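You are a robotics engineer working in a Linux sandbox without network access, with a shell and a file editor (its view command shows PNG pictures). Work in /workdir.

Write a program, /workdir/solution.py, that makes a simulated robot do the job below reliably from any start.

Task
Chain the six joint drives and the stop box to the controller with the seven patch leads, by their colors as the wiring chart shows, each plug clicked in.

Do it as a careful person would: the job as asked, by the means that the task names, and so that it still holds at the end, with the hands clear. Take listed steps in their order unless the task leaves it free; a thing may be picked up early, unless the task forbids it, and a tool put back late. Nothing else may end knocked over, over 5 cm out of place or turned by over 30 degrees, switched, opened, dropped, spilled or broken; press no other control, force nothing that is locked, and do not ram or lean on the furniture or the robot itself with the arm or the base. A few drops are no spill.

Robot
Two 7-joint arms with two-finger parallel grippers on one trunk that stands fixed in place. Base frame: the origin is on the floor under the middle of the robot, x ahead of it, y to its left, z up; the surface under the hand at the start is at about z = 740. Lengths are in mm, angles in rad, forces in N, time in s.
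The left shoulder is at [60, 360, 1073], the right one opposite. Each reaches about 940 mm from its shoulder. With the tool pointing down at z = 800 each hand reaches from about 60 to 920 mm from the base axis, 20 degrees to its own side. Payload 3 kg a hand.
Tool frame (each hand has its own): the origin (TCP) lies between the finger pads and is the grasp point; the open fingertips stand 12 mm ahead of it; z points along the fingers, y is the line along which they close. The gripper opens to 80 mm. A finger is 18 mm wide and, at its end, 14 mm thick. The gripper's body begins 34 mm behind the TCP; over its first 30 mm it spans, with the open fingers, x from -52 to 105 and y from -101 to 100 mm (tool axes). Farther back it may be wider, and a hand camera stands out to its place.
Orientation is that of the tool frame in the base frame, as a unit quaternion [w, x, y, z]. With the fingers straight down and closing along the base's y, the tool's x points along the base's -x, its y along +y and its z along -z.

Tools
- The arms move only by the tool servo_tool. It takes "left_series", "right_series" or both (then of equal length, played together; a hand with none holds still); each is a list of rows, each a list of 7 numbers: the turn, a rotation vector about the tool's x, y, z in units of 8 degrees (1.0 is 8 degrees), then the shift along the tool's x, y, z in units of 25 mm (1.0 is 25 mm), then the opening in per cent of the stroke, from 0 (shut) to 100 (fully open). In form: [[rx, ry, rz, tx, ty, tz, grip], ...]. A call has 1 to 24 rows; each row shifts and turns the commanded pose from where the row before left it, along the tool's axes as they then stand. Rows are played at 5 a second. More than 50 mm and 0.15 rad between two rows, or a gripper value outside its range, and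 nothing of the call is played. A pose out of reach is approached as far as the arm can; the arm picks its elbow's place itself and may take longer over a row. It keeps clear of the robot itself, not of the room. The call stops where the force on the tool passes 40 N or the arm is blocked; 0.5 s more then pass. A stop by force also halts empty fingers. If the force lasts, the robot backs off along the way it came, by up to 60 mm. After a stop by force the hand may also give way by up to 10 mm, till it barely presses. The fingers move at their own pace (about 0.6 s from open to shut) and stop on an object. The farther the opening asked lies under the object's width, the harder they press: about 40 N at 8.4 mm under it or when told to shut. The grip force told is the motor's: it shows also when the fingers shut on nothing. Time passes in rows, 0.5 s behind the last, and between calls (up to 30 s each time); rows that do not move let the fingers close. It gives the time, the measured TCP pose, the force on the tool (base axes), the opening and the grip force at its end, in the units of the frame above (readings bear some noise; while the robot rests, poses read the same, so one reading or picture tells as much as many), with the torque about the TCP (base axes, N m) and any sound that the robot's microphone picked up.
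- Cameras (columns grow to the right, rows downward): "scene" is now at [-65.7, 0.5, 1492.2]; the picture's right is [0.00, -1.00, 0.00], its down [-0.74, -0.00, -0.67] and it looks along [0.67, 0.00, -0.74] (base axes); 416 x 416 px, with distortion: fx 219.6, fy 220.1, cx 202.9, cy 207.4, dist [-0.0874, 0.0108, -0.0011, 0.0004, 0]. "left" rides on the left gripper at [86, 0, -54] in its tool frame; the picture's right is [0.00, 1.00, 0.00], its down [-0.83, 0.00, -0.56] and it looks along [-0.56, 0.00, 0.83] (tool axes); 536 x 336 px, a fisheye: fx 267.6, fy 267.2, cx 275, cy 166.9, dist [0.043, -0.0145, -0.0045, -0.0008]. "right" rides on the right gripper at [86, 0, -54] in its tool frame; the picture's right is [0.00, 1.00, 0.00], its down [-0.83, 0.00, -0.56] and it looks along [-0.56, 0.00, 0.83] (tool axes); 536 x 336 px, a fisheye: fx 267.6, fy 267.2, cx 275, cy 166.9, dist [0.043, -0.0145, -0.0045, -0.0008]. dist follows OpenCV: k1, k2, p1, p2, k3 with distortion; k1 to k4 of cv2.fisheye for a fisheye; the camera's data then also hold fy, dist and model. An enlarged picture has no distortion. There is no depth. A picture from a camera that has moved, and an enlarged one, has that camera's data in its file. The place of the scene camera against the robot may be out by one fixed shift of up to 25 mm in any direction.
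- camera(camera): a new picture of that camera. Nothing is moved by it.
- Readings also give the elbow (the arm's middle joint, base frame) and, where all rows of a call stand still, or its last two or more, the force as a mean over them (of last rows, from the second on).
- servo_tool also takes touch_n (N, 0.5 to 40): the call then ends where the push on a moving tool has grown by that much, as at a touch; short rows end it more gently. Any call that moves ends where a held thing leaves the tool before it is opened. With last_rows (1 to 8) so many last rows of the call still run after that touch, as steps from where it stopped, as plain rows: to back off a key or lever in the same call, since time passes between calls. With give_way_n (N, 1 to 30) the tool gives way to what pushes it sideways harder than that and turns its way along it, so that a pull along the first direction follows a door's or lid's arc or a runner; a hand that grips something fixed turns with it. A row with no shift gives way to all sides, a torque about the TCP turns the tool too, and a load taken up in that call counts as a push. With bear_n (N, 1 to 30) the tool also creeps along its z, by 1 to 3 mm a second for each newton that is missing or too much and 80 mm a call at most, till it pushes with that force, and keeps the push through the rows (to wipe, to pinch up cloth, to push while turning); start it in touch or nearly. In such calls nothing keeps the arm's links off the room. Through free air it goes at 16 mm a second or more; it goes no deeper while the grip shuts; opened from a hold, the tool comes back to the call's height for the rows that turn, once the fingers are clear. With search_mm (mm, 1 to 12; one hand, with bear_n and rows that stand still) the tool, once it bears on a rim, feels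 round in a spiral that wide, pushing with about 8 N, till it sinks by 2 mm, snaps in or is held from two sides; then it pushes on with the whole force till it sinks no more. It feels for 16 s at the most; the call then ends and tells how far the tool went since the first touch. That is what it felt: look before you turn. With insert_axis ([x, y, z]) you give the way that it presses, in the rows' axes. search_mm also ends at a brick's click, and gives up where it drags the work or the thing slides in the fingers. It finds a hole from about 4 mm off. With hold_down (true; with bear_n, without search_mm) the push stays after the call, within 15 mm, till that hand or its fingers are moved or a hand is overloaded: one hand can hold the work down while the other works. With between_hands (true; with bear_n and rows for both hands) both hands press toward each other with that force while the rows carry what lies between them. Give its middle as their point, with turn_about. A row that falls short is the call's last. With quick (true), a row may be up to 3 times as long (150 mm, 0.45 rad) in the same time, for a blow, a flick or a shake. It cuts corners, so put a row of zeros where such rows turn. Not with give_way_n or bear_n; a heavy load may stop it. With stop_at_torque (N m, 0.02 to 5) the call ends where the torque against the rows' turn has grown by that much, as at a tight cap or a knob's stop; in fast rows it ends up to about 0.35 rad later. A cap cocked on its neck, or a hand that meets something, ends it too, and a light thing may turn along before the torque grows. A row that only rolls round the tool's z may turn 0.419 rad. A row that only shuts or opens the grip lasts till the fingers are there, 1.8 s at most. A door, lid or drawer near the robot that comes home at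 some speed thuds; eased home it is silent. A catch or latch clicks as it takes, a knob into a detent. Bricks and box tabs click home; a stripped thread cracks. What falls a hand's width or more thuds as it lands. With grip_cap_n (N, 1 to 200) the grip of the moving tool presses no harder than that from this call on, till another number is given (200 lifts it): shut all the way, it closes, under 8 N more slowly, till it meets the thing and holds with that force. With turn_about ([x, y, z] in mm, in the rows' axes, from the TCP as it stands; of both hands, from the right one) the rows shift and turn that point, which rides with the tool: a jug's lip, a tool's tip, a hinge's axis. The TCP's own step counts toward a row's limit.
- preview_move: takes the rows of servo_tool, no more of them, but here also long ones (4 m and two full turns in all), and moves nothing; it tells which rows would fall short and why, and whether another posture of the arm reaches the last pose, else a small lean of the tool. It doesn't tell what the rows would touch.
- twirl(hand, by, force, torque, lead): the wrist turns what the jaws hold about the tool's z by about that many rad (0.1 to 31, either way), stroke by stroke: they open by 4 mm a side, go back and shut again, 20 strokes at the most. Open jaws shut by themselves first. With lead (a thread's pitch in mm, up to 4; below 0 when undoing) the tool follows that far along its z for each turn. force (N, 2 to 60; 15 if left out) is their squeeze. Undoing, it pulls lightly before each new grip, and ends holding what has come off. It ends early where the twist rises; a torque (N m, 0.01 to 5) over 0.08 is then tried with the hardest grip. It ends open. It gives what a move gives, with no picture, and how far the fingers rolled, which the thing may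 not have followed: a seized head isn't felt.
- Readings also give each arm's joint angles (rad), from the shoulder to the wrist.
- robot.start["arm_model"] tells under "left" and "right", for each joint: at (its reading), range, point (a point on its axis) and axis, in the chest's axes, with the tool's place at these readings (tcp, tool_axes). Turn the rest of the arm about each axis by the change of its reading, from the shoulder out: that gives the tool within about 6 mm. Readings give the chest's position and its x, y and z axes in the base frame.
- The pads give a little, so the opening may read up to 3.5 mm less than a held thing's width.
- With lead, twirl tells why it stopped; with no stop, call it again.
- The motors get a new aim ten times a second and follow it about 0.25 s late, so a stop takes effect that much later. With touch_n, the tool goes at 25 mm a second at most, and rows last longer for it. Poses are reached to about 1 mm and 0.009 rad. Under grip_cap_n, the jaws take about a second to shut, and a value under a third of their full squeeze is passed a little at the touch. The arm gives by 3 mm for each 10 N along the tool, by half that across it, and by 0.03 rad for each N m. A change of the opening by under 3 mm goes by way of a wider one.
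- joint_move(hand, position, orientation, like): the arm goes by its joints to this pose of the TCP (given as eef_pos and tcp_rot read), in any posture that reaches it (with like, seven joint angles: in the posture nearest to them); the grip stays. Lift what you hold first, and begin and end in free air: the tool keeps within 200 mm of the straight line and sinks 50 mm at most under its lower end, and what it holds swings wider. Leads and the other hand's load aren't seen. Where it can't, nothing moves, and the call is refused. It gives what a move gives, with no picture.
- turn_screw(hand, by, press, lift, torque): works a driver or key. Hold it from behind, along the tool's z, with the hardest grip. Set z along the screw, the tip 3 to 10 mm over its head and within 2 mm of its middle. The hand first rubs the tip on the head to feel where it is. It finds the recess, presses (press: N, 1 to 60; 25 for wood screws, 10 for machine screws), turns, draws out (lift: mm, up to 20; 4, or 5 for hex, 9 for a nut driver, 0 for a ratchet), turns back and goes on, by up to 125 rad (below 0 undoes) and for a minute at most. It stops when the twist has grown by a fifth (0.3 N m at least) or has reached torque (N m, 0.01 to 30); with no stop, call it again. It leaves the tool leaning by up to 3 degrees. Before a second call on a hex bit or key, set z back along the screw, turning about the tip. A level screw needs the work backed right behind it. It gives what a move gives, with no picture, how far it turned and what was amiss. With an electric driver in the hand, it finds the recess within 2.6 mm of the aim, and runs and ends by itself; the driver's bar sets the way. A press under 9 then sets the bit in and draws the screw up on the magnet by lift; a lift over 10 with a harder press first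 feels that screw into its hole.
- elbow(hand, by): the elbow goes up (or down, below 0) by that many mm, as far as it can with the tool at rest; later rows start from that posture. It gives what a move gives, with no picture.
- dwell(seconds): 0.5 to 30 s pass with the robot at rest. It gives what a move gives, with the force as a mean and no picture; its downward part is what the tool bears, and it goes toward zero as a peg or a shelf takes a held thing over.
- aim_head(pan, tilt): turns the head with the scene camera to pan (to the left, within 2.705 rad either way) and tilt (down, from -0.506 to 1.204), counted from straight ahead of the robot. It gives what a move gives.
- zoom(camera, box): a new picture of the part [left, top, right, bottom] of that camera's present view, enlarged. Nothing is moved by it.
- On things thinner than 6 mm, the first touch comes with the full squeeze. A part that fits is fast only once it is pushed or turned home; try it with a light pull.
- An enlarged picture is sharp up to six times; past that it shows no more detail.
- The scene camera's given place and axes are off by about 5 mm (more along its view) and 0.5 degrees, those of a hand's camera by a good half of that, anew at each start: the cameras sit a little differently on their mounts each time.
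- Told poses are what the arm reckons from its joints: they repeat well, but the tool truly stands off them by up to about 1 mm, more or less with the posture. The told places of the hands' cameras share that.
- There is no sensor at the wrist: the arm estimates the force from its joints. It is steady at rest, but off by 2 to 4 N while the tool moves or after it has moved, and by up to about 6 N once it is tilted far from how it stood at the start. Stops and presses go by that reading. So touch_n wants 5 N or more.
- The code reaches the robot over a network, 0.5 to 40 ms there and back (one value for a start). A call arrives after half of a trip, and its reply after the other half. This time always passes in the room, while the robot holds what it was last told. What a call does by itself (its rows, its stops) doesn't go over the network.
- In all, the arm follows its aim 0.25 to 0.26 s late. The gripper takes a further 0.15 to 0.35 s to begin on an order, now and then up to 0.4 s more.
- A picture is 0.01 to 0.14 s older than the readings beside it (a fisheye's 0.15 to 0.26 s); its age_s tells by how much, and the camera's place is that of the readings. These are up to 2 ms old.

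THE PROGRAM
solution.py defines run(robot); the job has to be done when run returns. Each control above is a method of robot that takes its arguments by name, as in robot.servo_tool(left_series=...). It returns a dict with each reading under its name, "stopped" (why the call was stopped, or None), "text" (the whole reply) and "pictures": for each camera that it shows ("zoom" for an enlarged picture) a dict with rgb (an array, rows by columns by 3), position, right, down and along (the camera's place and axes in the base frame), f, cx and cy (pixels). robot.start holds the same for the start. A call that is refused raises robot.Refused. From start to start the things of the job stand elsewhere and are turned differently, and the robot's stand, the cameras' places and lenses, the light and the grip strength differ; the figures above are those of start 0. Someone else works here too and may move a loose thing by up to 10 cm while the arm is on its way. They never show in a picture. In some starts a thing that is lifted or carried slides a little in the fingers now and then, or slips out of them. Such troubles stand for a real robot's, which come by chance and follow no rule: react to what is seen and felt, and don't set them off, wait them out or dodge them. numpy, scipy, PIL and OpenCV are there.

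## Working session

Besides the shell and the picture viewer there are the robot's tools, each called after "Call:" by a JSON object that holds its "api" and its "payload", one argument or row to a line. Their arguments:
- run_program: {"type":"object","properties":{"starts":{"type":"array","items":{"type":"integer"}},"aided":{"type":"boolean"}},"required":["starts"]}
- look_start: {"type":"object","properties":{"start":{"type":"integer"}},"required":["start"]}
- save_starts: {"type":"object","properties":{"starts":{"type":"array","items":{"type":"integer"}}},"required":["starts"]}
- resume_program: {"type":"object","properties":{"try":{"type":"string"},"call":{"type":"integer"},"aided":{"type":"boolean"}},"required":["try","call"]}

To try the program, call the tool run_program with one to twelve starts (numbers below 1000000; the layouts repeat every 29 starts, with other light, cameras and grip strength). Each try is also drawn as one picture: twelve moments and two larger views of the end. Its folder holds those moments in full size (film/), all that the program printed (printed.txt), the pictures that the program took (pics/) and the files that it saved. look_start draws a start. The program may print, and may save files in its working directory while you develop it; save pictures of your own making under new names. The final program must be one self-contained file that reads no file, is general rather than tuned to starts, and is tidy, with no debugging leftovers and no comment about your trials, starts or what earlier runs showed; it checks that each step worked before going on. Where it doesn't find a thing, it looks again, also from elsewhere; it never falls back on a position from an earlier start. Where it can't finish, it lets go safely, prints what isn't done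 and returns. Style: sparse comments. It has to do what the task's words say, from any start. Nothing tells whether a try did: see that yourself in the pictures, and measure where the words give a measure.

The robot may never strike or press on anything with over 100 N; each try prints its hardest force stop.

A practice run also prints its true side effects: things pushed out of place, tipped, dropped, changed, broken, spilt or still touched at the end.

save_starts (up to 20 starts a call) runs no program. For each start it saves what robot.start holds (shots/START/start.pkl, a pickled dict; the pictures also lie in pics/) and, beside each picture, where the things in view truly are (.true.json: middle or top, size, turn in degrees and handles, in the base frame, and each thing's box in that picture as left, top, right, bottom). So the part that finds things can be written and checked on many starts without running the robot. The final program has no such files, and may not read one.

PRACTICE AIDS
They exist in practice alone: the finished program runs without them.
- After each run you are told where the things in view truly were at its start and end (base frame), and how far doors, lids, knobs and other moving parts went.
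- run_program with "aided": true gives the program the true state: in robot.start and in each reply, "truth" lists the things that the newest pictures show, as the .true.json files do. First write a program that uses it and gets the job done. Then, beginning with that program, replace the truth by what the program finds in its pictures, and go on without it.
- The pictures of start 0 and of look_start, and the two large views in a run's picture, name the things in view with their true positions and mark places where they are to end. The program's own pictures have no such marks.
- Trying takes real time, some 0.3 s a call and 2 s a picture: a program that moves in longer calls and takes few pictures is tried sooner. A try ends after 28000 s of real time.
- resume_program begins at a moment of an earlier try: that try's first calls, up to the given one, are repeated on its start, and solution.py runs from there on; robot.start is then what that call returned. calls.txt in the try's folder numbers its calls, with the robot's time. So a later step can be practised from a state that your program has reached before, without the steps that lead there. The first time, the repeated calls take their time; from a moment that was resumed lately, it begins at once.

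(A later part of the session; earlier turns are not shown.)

```bash
cd /workdir; cat dev/p3_rail.py dev/lib.py dev/util.py dev/base.py dev/mont.py; cat solution.py
```

```text
# ---------------------------------------------------------------- colours

def colour_maps(view):
    """Per lead colour, how strongly each pixel shows it; and brightness against the table's."""
    rgb = cv2.GaussianBlur(view.rgb, (0, 0), 0.7)
    few = rgb[::4, ::4].reshape(-1, 3)
    plain = few[(np.ptp(few, axis=1) < 0.33 * few.max(1)) & (few.min(1) > 30) & (few.max(1) < 250)]
    if len(plain) < 50:
        plain = np.full((1, 3), 128, np.float32)
    rgb = rgb / np.median(plain / plain.mean(1, keepdims=True), axis=0)
    level = float(np.percentile(plain.mean(1), 65))
    r, g, b = np.moveaxis(rgb, 2, 0)
    top = rgb.max(2) + 0.15 * level
    return {'red': (r - np.maximum(g, b) - np.maximum(g - b, 0)) / top,
            'blue': (b - r - 0.5 * np.maximum(g - b, 0)) / top,
            'yellow': (np.minimum(r, g) - b - 0.7 * np.maximum(r - g - 0.3 * r, 0)) / top * 1.2,
            'bright': rgb.mean(2) / level}


# ---------------------------------------------------------------- the rail
# Its frame: origin in the stop box's socket, x into the modules, y to the left, z up.

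TABLE_Z = 740.0
SOCKET_HEIGHT = 51.7
SOCKET_Y = -np.cumsum([0, 67, 46, 53] + [40, 46] * 5 + [40]).astype(float)
SOCKET_NAMES = ['E-STOP OUT', 'STOP', 'BUS'] + [f'J{i} {end}' for i in range(1, 7) for end in ('IN', 'OUT')]
CHART = ['red'] + ['blue'] * 3 + ['yellow'] * 3    # lead k joins sockets 2k and 2k + 1


def patch(xs, ys, zs):
    return np.stack(np.meshgrid(xs, ys, zs), -1).reshape(-1, 3).astype(float)


def locate_rail(views):
    """Rough rail frame from wide pictures: a yellow box, a white one and six dark ones in a row."""
    drives = np.linspace(-153, -649, 9)
    table = -SOCKET_HEIGHT
    groups = [('yellow', np.vstack([patch([0], [-24, 24], [-30, 20]), patch([6], [-24, 0, 24], [46])]), 1.5),
              ('white', patch([6, 60], [-46, -90, -134], [56]), 1.0),
              ('dark', patch([0], drives, [-34, -18]), 1.5),
              ('dark', patch([4], drives, [56]), 1.0),
              ('dark', patch([0], [-153, -649], [-25, 25]), 0.7),
              ('pale', patch([0], [-48, -132], [-25, 18]), 0.7),
              ('pale', patch([-14], drives, [table]), 1.5),
              ('pale', patch([20, 50], [-672], [56]), 0.5)]
    layers = []
    for view in views:
        m = colour_maps(view)
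        plain = 1 - np.clip(m['yellow'] * 4 - 0.5, 0, 1)
        maps = {'yellow': 1 - plain, 'white': np.clip((m['bright'] - 0.85) * 5, 0, 1) * plain,
                'dark': np.clip((0.68 - m['bright']) * 6, 0, 1), 'pale': np.clip((m['bright'] - 0.5) * 6, 0, 1) * plain}
        layers.append({k: cv2.GaussianBlur(v.astype(np.float32), (0, 0), 1.5) for k, v in maps.items()})

    def scores(xy, yaw):
        total = np.zeros(len(xy))
        origins = np.c_[xy, np.full(len(xy), TABLE_Z + SOCKET_HEIGHT)]
        for kind, points, weight in groups:
            world = origins[:, None] + points @ attitude(yaw).T
            value, seen = 0.0, 0.0
            for view, layer in zip(views, layers):
                uv = view.project(world)
                ok = view.inside(uv) / (1 + np.sum(((uv - view.c) / 150) ** 4, -1))
                value, seen = value + ok * sample(layer[kind], uv), seen + ok
            total += weight * ((value + 0.003) / (seen + 0.01)).mean(1)
        return total / sum(g[2] for g in groups)

    best = np.array([790.0, 280.0, 0.0])
    for spans, steps in (((150, 336, 24 * DEG), (12, 14, 3 * DEG)), ((18, 20, 4 * DEG), (3, 4, 0.5 * DEG)),
                         ((4, 4, 0.6 * DEG), (1, 1, 0.15 * DEG))):
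        xs, ys, yaws = (c + np.arange(-s, s + d / 2, d) for c, s, d in zip(best, spans, steps))
        xy = patch(xs, ys, [0])[:, :2]
        table_of_scores = np.array([scores(xy, yaw) for yaw in yaws])
        i, j = np.unravel_index(table_of_scores.argmax(), table_of_scores.shape)
        best = np.array([*xy[j], yaws[i]])
    return Frame([*best[:2], TABLE_Z + SOCKET_HEIGHT], attitude(best[2])), table_of_scores.max()


def socket_edges(index):
    """Edges of a socket's hole and of its frame, with the sign of each step in brightness."""
    edges, signs = [], []
    middle = np.array([0, SOCKET_Y[index], 0])
    for w, h, sign in [(6.45, 4.45, 1), (9.55, 8.05, -1)]:
        for s in (1, -1):
            edges += [edge_points(middle + [0, s * w, 1 - h], middle + [0, s * w, h - 1], [0, s, 0], 6),
                      edge_points(middle + [0, 1 - w, s * h], middle + [0, w - 1, s * h], [0, 0, s], 6)]
            signs += [sign if index > 2 or sign > 0 else -sign] * 12
    keep = 48 if index > 2 else 24
    return np.vstack(edges)[:keep], np.array(signs)[:keep]


def fit_sockets(views, rail, indices, play, yaw_play):
    """The rail's frame refined on empty sockets; with how many sockets were matched."""
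    parts = [socket_edges(i) for i in indices]
    edges, signs = np.vstack([p[0] for p in parts]), np.concatenate([p[1] for p in parts])
    owner = np.concatenate([np.full(len(p[1]), i) for i, p in zip(indices, parts)])
    x = np.zeros(4)

    def placed(x):
        return rail.nudged([*x[:3], 0, 0, x[3]])

    pivot = np.array([0, np.mean(SOCKET_Y[indices]), 0])
    rail, edges = rail.nudged([*pivot, 0, 0, 0]), edges - np.array([pivot, 0 * UP, 0 * UP])
    sights = [image_normals(lambda p: v.project(rail.out(p)), edges) for v in views]
    used = [v.inside(uv, 8) for v, (uv, _) in zip(views, sights)]
    if sum(u.sum() for u in used) < 24:
        return rail.nudged([*-pivot, 0, 0, 0]), 0
    span = np.arange(-play, play + 0.1, 0.75)
    shifts = patch(span, span, [0])
    best = -np.inf
    for yaw in np.linspace(-yaw_play, yaw_play, 1 + 2 * int(yaw_play / 0.012)):
        total = 0
        for view, (_, n), use in zip(views, sights, used):
            uv = view.project(rail.out(edges[use, 0] @ attitude(yaw).T + shifts[:, None]))
            step = (sample(view.light, uv + 2 * n[use]) - sample(view.light, uv - 2 * n[use])) * signs[use]
            total = total + np.clip(step, -0.25, 0.25).sum(1)
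        if total.max() > best:
            best, x = total.max(), np.array([*shifts[total.argmax()], yaw])
    for reach in (4, 2.5, 1.5):
        seen = []
        for view, use in zip(views, used):
            uv, n = image_normals(lambda p: view.project(placed(x).out(p)), edges)
            q, strength = find_edges(view.light, uv, n, reach, signs)
            ok = (strength > 0.012) & view.inside(q) & use
            seen.append((view, edges[ok, 0], q[ok], n[ok], owner[ok]))

        def errors(x):
            return np.concatenate([np.sum((v.project(placed(x).out(p)) - q) * n, 1) for v, p, q, n, _ in seen])

        x = solve(lambda x: np.r_[soften(errors(x), reach / 3), x[:2] / play, x[2] / 1.0, x[3] / (yaw_play + 1e-4)],
                  x, [1, 1, 1, 0.01])
    hits = np.concatenate([s[4] for s in seen])[np.abs(errors(x)) < 0.9]
    matched = sum(np.sum(hits == i) > 0.6 * np.sum(owner == i) for i in indices)
    return placed(x).nudged([*-pivot, 0, 0, 0]), matched
import glob,os
for _f in sorted(glob.glob(os.path.dirname(os.path.abspath(__file__))+'/p[0-9]_*.py')):
    exec(compile(open(_f).read(),_f,'exec'))
from util import *
_a=34.25*DEG
NOM=Frame([86,0,-54],np.array([[0,1,0],[-np.cos(_a),0,-np.sin(_a)],[-np.sin(_a),0,np.cos(_a)]]).T)
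def fixes009(s):
    d=f'runs/009_start{s}'
    f=sorted(glob.glob(d+'/pics/*zoom.png')); W=[float(l.split()[1]) for l in open(d+'/printed.txt') if l.startswith('W')]
    return [NOM.inverse()*fit_mount([View(pic(f[2*h])),View(pic(f[2*h+1]))],[80,W[h]],NOM) for h in (0,1)]
def fixed(path,fix):
    v=View(pic(path)); v.pose=v.pose*fix; return v
def rectify(v,o,ex,ey,nx,ny):
    X,Y=np.meshgrid(np.arange(nx),np.arange(ny))
    P=np.array(o)+X[...,None]*np.array(ex)+Y[...,None]*np.array(ey)
    return np.ascontiguousarray(sample(v.rgb,v.project(P))[:,:,::-1]).astype(np.uint8)
import json, glob, cv2, numpy as np, pickle
np.set_printoptions(precision=2,suppress=True,linewidth=200)
def pic(path):
    if path.endswith('.png'): path=path[:-4]
    d=json.load(open(path+'.json'))
    d['rgb']=cv2.imread(path+'.png')[:,:,::-1].copy()
    return d
def dots(view,uv,col=(0,0,255),k=2,im=None):
    if im is None: im=cv2.resize(np.ascontiguousarray(view.rgb[:,:,::-1]).astype(np.uint8),None,fx=k,fy=k,interpolation=cv2.INTER_CUBIC)
    for u in np.reshape(uv,(-1,2)):
        if np.all(np.abs(u)<5000): cv2.circle(im,(int(((u[0]+.5)*k-.5)*16),int(((u[1]+.5)*k-.5)*16)),16,col,-1,cv2.LINE_AA,4)
    return im
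def sheet(ims,cols,out='/tmp/a.png',size=None):
    if size: ims=[cv2.resize(i,None,fx=size/max(i.shape[:2]),fy=size/max(i.shape[:2]),interpolation=cv2.INTER_AREA) for i in ims]
    H=max(i.shape[0] for i in ims); W=max(i.shape[1] for i in ims)
    ims=[cv2.copyMakeBorder(i,0,H-i.shape[0],0,W-i.shape[1],0) for i in ims]
    while len(ims)%cols: ims.append(ims[0]*0)
    cv2.imwrite(out,np.vstack([np.hstack(ims[i:i+cols]) for i in range(0,len(ims),cols)]))
import numpy as np, cv2
from scipy.spatial.transform import Rotation as Rot

def pose(r, h):
    q = r[h + '_tcp_rot']
    return np.array(r[h + '_eef_pos'], float), Rot.from_quat([q[1], q[2], q[3], q[0]]).as_matrix()

def toolR(yaw, pitch=0.0):
    """yaw: heading; pitch>0: fingers lean forward (toward heading)."""
    D = np.diag([-1., 1, -1])
    return Rot.from_euler('z', yaw).as_matrix() @ Rot.from_euler('y', -pitch).as_matrix() @ D

class B:
    def __init__(s, robot):
        s.robot = robot; s.r = robot.start
        s.cmd = {h: pose(s.r, h) for h in ('left', 'right')}
        s.g = {'left': 100, 'right': 100}
    def rows(s, h, p, R, g, step=45, n=None):
        p0, R0 = s.cmd[h]
        rv = Rot.from_matrix(R0.T @ R).as_rotvec()
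        if n is None:
            n = max(1, int(np.ceil(max(np.linalg.norm(p - p0) / step, np.linalg.norm(rv) / 0.14))))
        out = []
        for i in range(n):
            Ri = R0 @ Rot.from_rotvec(rv * i / n).as_matrix()
            out.append(list(rv / n / np.radians(8)) + list(Ri.T @ (p - p0) / n / 25) + [g])
        return out
    def move(s, h, p, R=None, g=None, step=45, n=None, **kw):
        p = np.array(p, float)
        R = s.cmd[h][1] if R is None else R
        g = s.g[h] if g is None else g
        rows = s.rows(h, p, R, g, step, n)
        for i in range(0, len(rows), 24):
            s.r = s.robot.servo_tool(**{h + '_series': [[float(v) for v in x] for x in rows[i:i + 24]]}, **kw)
        s.g[h] = g
        s.cmd[h] = (p, R)
        pm, Rm = pose(s.r, h)
        print(h, 'to', p.round(1), 'err', (pm - p).round(1), Rot.from_matrix(R.T @ Rm).as_rotvec().round(3), 'F', s.r[h + '_ft_force'], 'w', s.r[h + '_width'], 'stop', s.r['stopped'], 'pics', list(s.r.get('pictures', {})), 't', s.r['clock'])
        if s.r['stopped']: s.cmd[h] = (pm, Rm)
        return s.r
import sys, cv2, numpy as np, os
def mont(files, cols, size, out):
    ims=[]
    for f in files:
        im=cv2.imread(f); k=size/max(im.shape[:2])
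        im=cv2.resize(im,None,fx=k,fy=k,interpolation=cv2.INTER_CUBIC if k>1 else cv2.INTER_AREA)
        cv2.putText(im,os.path.basename(f)[:-4],(4,14),0,0.45,(0,0,255),1)
        ims.append(im)
    H=max(i.shape[0] for i in ims); W=max(i.shape[1] for i in ims)
    ims=[cv2.copyMakeBorder(i,0,H-i.shape[0],0,W-i.shape[1],0) for i in ims]
    while len(ims)%cols: ims.append(ims[0]*0)
    cv2.imwrite(out,np.vstack([np.hstack(ims[i:i+cols]) for i in range(0,len(ims),cols)]))
if __name__=='__main__':
    mont(sys.argv[3:],int(sys.argv[1]),int(sys.argv[2]),'/tmp/a.png')
import numpy as np, cv2
from scipy.spatial.transform import Rotation as Rot

def pose(r, h):
    q = r[h + '_tcp_rot']
    return np.array(r[h + '_eef_pos'], float), Rot.from_quat([q[1], q[2], q[3], q[0]]).as_matrix()

def toolR(yaw, pitch=0.0):
    """yaw: heading; pitch>0: fingers lean forward (toward heading)."""
    D = np.diag([-1., 1, -1])
    return Rot.from_euler('z', yaw).as_matrix() @ Rot.from_euler('y', -pitch).as_matrix() @ D

class B:
    def __init__(s, robot):
        s.robot = robot; s.r = robot.start
        s.cmd = {h: pose(s.r, h) for h in ('left', 'right')}
        s.g = {'left': 100, 'right': 100}
    def rows(s, h, p, R, g, step=45, n=None):
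        p0, R0 = s.cmd[h]
        rv = Rot.from_matrix(R0.T @ R).as_rotvec()
        if n is None:
            n = max(1, int(np.ceil(max(np.linalg.norm(p - p0) / step, np.linalg.norm(rv) / 0.14))))
        out = []
        for i in range(n):
            Ri = R0 @ Rot.from_rotvec(rv * i / n).as_matrix()
            out.append(list(rv / n / np.radians(8)) + list(Ri.T @ (p - p0) / n / 25) + [g])
        return out
    def move(s, h, p, R=None, g=None, step=45, n=None, **kw):
        p = np.array(p, float)
        R = s.cmd[h][1] if R is None else R
        g = s.g[h] if g is None else g
        rows = s.rows(h, p, R, g, step, n)
        for i in range(0, len(rows), 24):
            s.r = s.robot.servo_tool(**{h + '_series': [[float(v) for v in x] for x in rows[i:i + 24]]}, **kw)
        s.g[h] = g
        s.cmd[h] = (p, R)
        pm, Rm = pose(s.r, h)
        print(h, 'to', p.round(1), 'err', (pm - p).round(1), Rot.from_matrix(R.T @ Rm).as_rotvec().round(3), 'F', s.r[h + '_ft_force'], 'w', s.r[h + '_width'], 'stop', s.r['stopped'], 'pics', list(s.r.get('pictures', {})), 't', s.r['clock'])
        if s.r['stopped']: s.cmd[h] = (pm, Rm)
        return s.r

FL = np.diag([-1., -1, 1])
def run(robot):
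    b = B(robot)
    for h, s in (('left', 1), ('right', -1)):
        b.move(h, [560, 250 * s, 1030], toolR(-s * np.pi / 2))
        b.move(h, [620, 210 * s - 40, 990], toolR(0, np.radians(42)) @ FL)
        print(b.r[h + '_joint angles'])
    robot.dwell(seconds=0.5)
    for h in ('left', 'right'):
        robot.camera(camera=h)
        robot.zoom(camera=h, box=[135, 56, 415, 336])
        print(b.r[h + '_width'])
        b.move(h, b.cmd[h][0], g=25, n=5)
        r = robot.dwell(seconds=0.5)
        print('W', r[h + '_width'])
        robot.zoom(camera=h, box=[205, 190, 345, 330])
```

```bash
cd /workdir; ls runs/009_start0/pics runs/008_start0/pics runs/006_start0/pics; python3 dev/mont.py 3 536 runs/009_start{0,24,6,27,1,4}/pics/00[3]_*.png 2>&1 | tail -1; cat runs/009_start0/printed.txt; cat runs/009_start0/calls.txt
```

```text
runs/006_start0/pics:
000_left.json
000_left.png
000_right.json
000_right.png
000_scene.json
000_scene.png
010_zoom.json
010_zoom.png
015_left.json
015_left.png
017_right.json
017_right.png
020_left.json
020_left.png
023_zoom.json
023_zoom.png
027_zoom.json
027_zoom.png
032_zoom.json
032_zoom.png
035_zoom.json
035_zoom.png
036_zoom.json
036_zoom.png

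runs/008_start0/pics:
038_zoom.json
038_zoom.png
042_zoom.json
042_zoom.png
044_zoom.json
044_zoom.png
047_zoom.json
047_zoom.png
051_zoom.json
051_zoom.png
053_zoom.json
053_zoom.png
056_zoom.json
056_zoom.png
061_zoom.json
061_zoom.png
063_zoom.json
063_zoom.png

runs/009_start0/pics:
000_left.json
000_left.png
000_right.json
000_right.png
000_scene.json
000_scene.png
008_left.json
008_left.png
009_zoom.json
009_zoom.png
012_zoom.json
012_zoom.png
013_right.json
013_right.png
014_zoom.json
014_zoom.png
018_zoom.json
018_zoom.png
AttributeError: 'NoneType' object has no attribute 'shape'
left to [ 560.  250. 1030.] err [-0.3 -0.4 -0.8] [0.006 0.006 0.006] F [-0.4, 0.0, -0.6] w 80.1 stop None pics [] t 2.9
left to [620. 170. 990.] err [ 0.2  0.1 -0.2] [-0.004 -0.001  0.   ] F [-0.4, 0.5, 0.2] w 80.1 stop None pics [] t 6.0
[0.162, 0.12, 0.073, 2.286, -1.478, 0.161, -1.496]
right to [ 560. -250. 1030.] err [ 0.3 -0.8 -0.6] [-0.001 -0.001 -0.   ] F [0.8, -2.0, -1.6] w 80.1 stop None pics [] t 9.1
right to [ 620. -250.  990.] err [ 0.   0.5 -0.4] [ 0.002 -0.001  0.001] F [2.6, -0.9, -2.0] w 80.1 stop None pics [] t 12.2
[0.126, 0.093, -0.075, 2.318, -1.635, 0.026, -1.463]
80.1
left to [620. 170. 990.] err [0.1 0.  0.1] [-0.001 -0.001  0.002] F [-0.3, 0.5, 0.0] w 19.8 stop None pics [] t 15.6
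W 19.8
80.1
right to [ 620. -250.  990.] err [-0.2 -0.4 -0.1] [ 0.003 -0.001  0.003] F [1.7, -1.9, -1.5] w 19.8 stop None pics [] t 18.5
W 19.8
1 2.9 s servo_tool
2 6.0 s servo_tool
3 9.1 s servo_tool
4 12.2 s servo_tool
5 13.2 s dwell
6 13.2 s camera
7 13.2 s zoom
8 15.6 s servo_tool
9 16.6 s dwell
10 16.6 s zoom
11 16.6 s camera
12 16.6 s zoom
13 18.5 s servo_tool
14 19.5 s dwell
15 19.5 s zoom
```

View /workdir/start0/pics/000_scene.png

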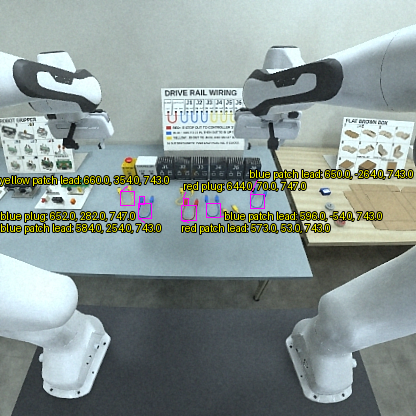

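```bash
cd /workdir; python3 dev/mont.py 2 800 runs/009_start{0,24,27}/pics/{008_left,013_right}.png
```

```text
(no output)
```

View /tmp/a.png

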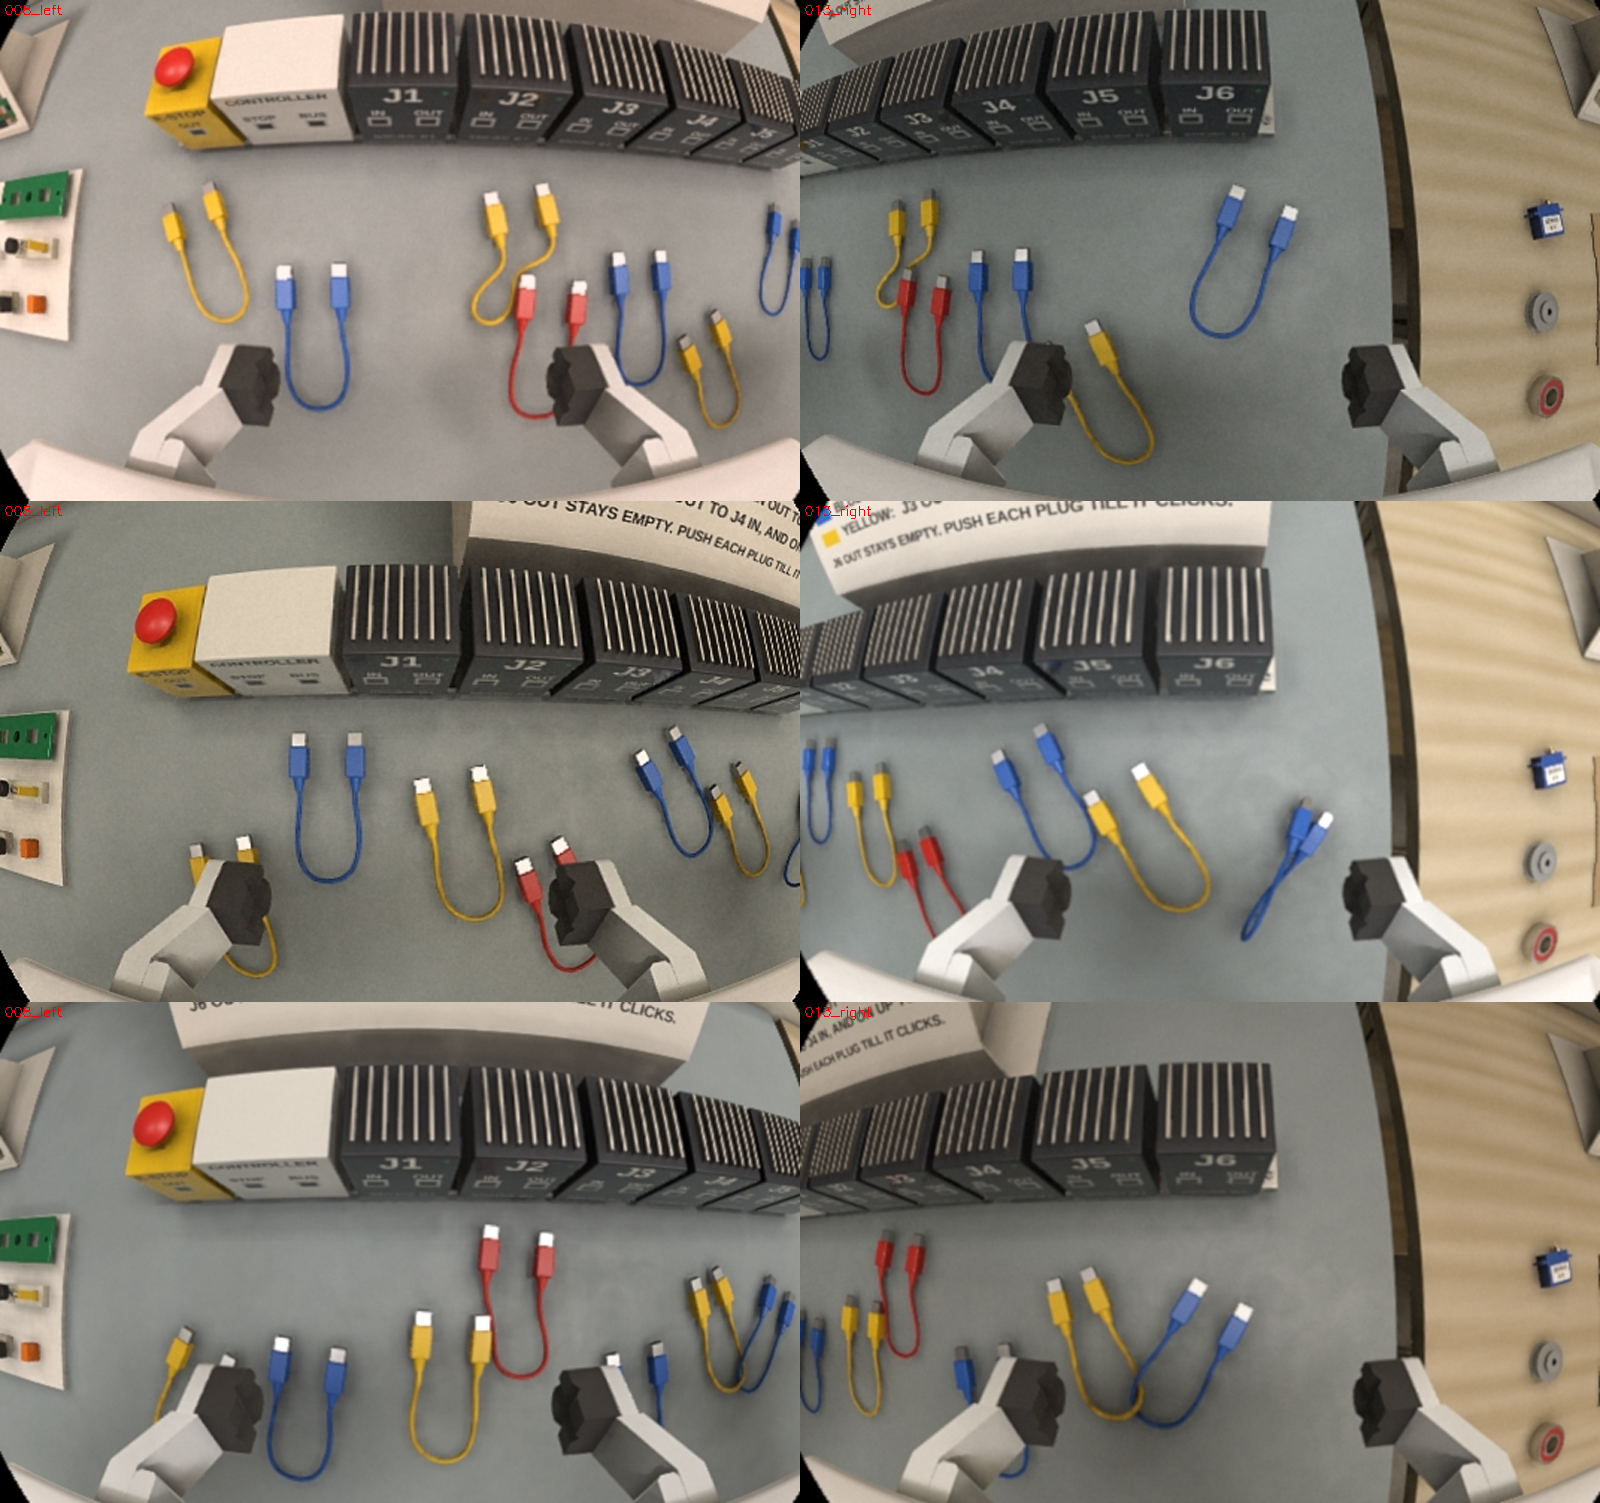

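```bash
cd /workdir; ls runs/005_start0/pics | head -40; python3 dev/mont.py 4 440 runs/005_start0/pics/0{12,15,21,26}_*.png runs/006_start0/pics/0{10,23,27,35}_zoom.png runs/008_start0/pics/0{38,42,47,51,56,61,44,63}_zoom.png; cat runs/008_start0/pics/056_zoom.json; ls runs/008_start0; cat runs/008_start0/printed.txt | cut -c1-250
```

```text
000_left.json
000_left.png
000_right.json
000_right.png
000_scene.json
000_scene.png
005_left.json
005_left.png
008_zoom.json
008_zoom.png
012_zoom.json
012_zoom.png
015_zoom.json
015_zoom.png
017_zoom.json
017_zoom.png
021_zoom.json
021_zoom.png
023_zoom.json
023_zoom.png
026_zoom.json
026_zoom.png
029_zoom.json
029_zoom.png
031_left.json
031_left.png
034_zoom.json
034_zoom.png
036_left.json
036_left.png
{"position": [782.8, 188.4, 854.3], "right": [-0.0695, -0.9976, -0.0059], "down": [-0.9926, 0.0696, -0.0996], "along": [0.0997, -0.0011, -0.995], "f": 624.2, "cx": 267.8, "cy": 146.2, "age_s": 0.252}calls.txt
film
film.png
pics
printed.txt
solution.py
right to [720. -40. 850.] err [0.  0.3 0.1] [-0.001  0.001  0.002] F [1.4, -0.9, -2.3] w 80.1 stop None pics [] t 36.6
left to [743. 191. 808.] err [ 0.  -1.2 -0.3] [0.002 0.    0.001] F [-0.7, 0.7, -1.6] w 36.1 stop None pics [] t 37.6
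    [([780.0, 249.0, 792.0], -90.0, 89), ([764.0, 188.0, 752.0], -104.0, 73)]
left to [753. 191. 783.] err [-0.5 -1.   0.1] [ 0.003 -0.002  0.004] F [-0.2, 1.2, 0.5] w 36.1 stop None pics [] t 39.8
    [([780.0, 249.0, 792.0], -90.0, 89), ([764.0, 188.0, 752.0], -104.0, 73)]
    [([780.0, 249.0, 792.0], -90.0, 89), ([764.0, 188.0, 752.0], -104.0, 73)]
left to [753. 191. 768.] err [-0.3 -0.5  0.7] [ 0.003 -0.002  0.004] F [1.3, 0.0, 0.2] w 36.1 stop None pics [] t 42.9
    [([780.0, 249.0, 792.0], -90.0, 90), ([767.0, 186.0, 750.0], -106.0, 81)]
left to [753. 191. 758.] err [-0.6 -0.2  0.8] [ 0.003 -0.002  0.004] F [0.9, 0.3, 0.7] w 36.1 stop None pics [] t 44.8
    [([780.0, 249.0, 791.0], -90.0, 92), ([768.0, 185.0, 748.0], -104.0, 90)]
    [([780.0, 249.0, 791.0], -90.0, 92), ([768.0, 185.0, 748.0], -104.0, 90)]
left to [753. 191. 758.] err [-0.9 -0.4 -0.1] [ 0.005 -0.002  0.002] F [0.9, -0.2, 0.6] w 15.1 stop None pics [] t 48.7
    [([780.0, 249.0, 791.0], -90.0, 92), ([772.0, 189.0, 748.0], -93.0, 90)]
left to [743. 191. 768.] err [-0.6 -0.5 -0.3] [ 0.003 -0.002  0.004] F [2.4, -0.7, -1.1] w 15.1 stop None pics [] t 50.9
left to [733. 196. 800.] err [-0.6  0.1  0.1] [ 0.003 -0.002  0.004] F [0.1, 0.5, -1.4] w 15.1 stop None pics [] t 52.2
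    [([780.0, 249.0, 791.0], -90.0, 92), ([752.0, 194.0, 790.0], -93.0, 89)]
    [([780.0, 249.0, 791.0], -90.0, 92), ([752.0, 194.0, 790.0], -93.0, 89)]
```

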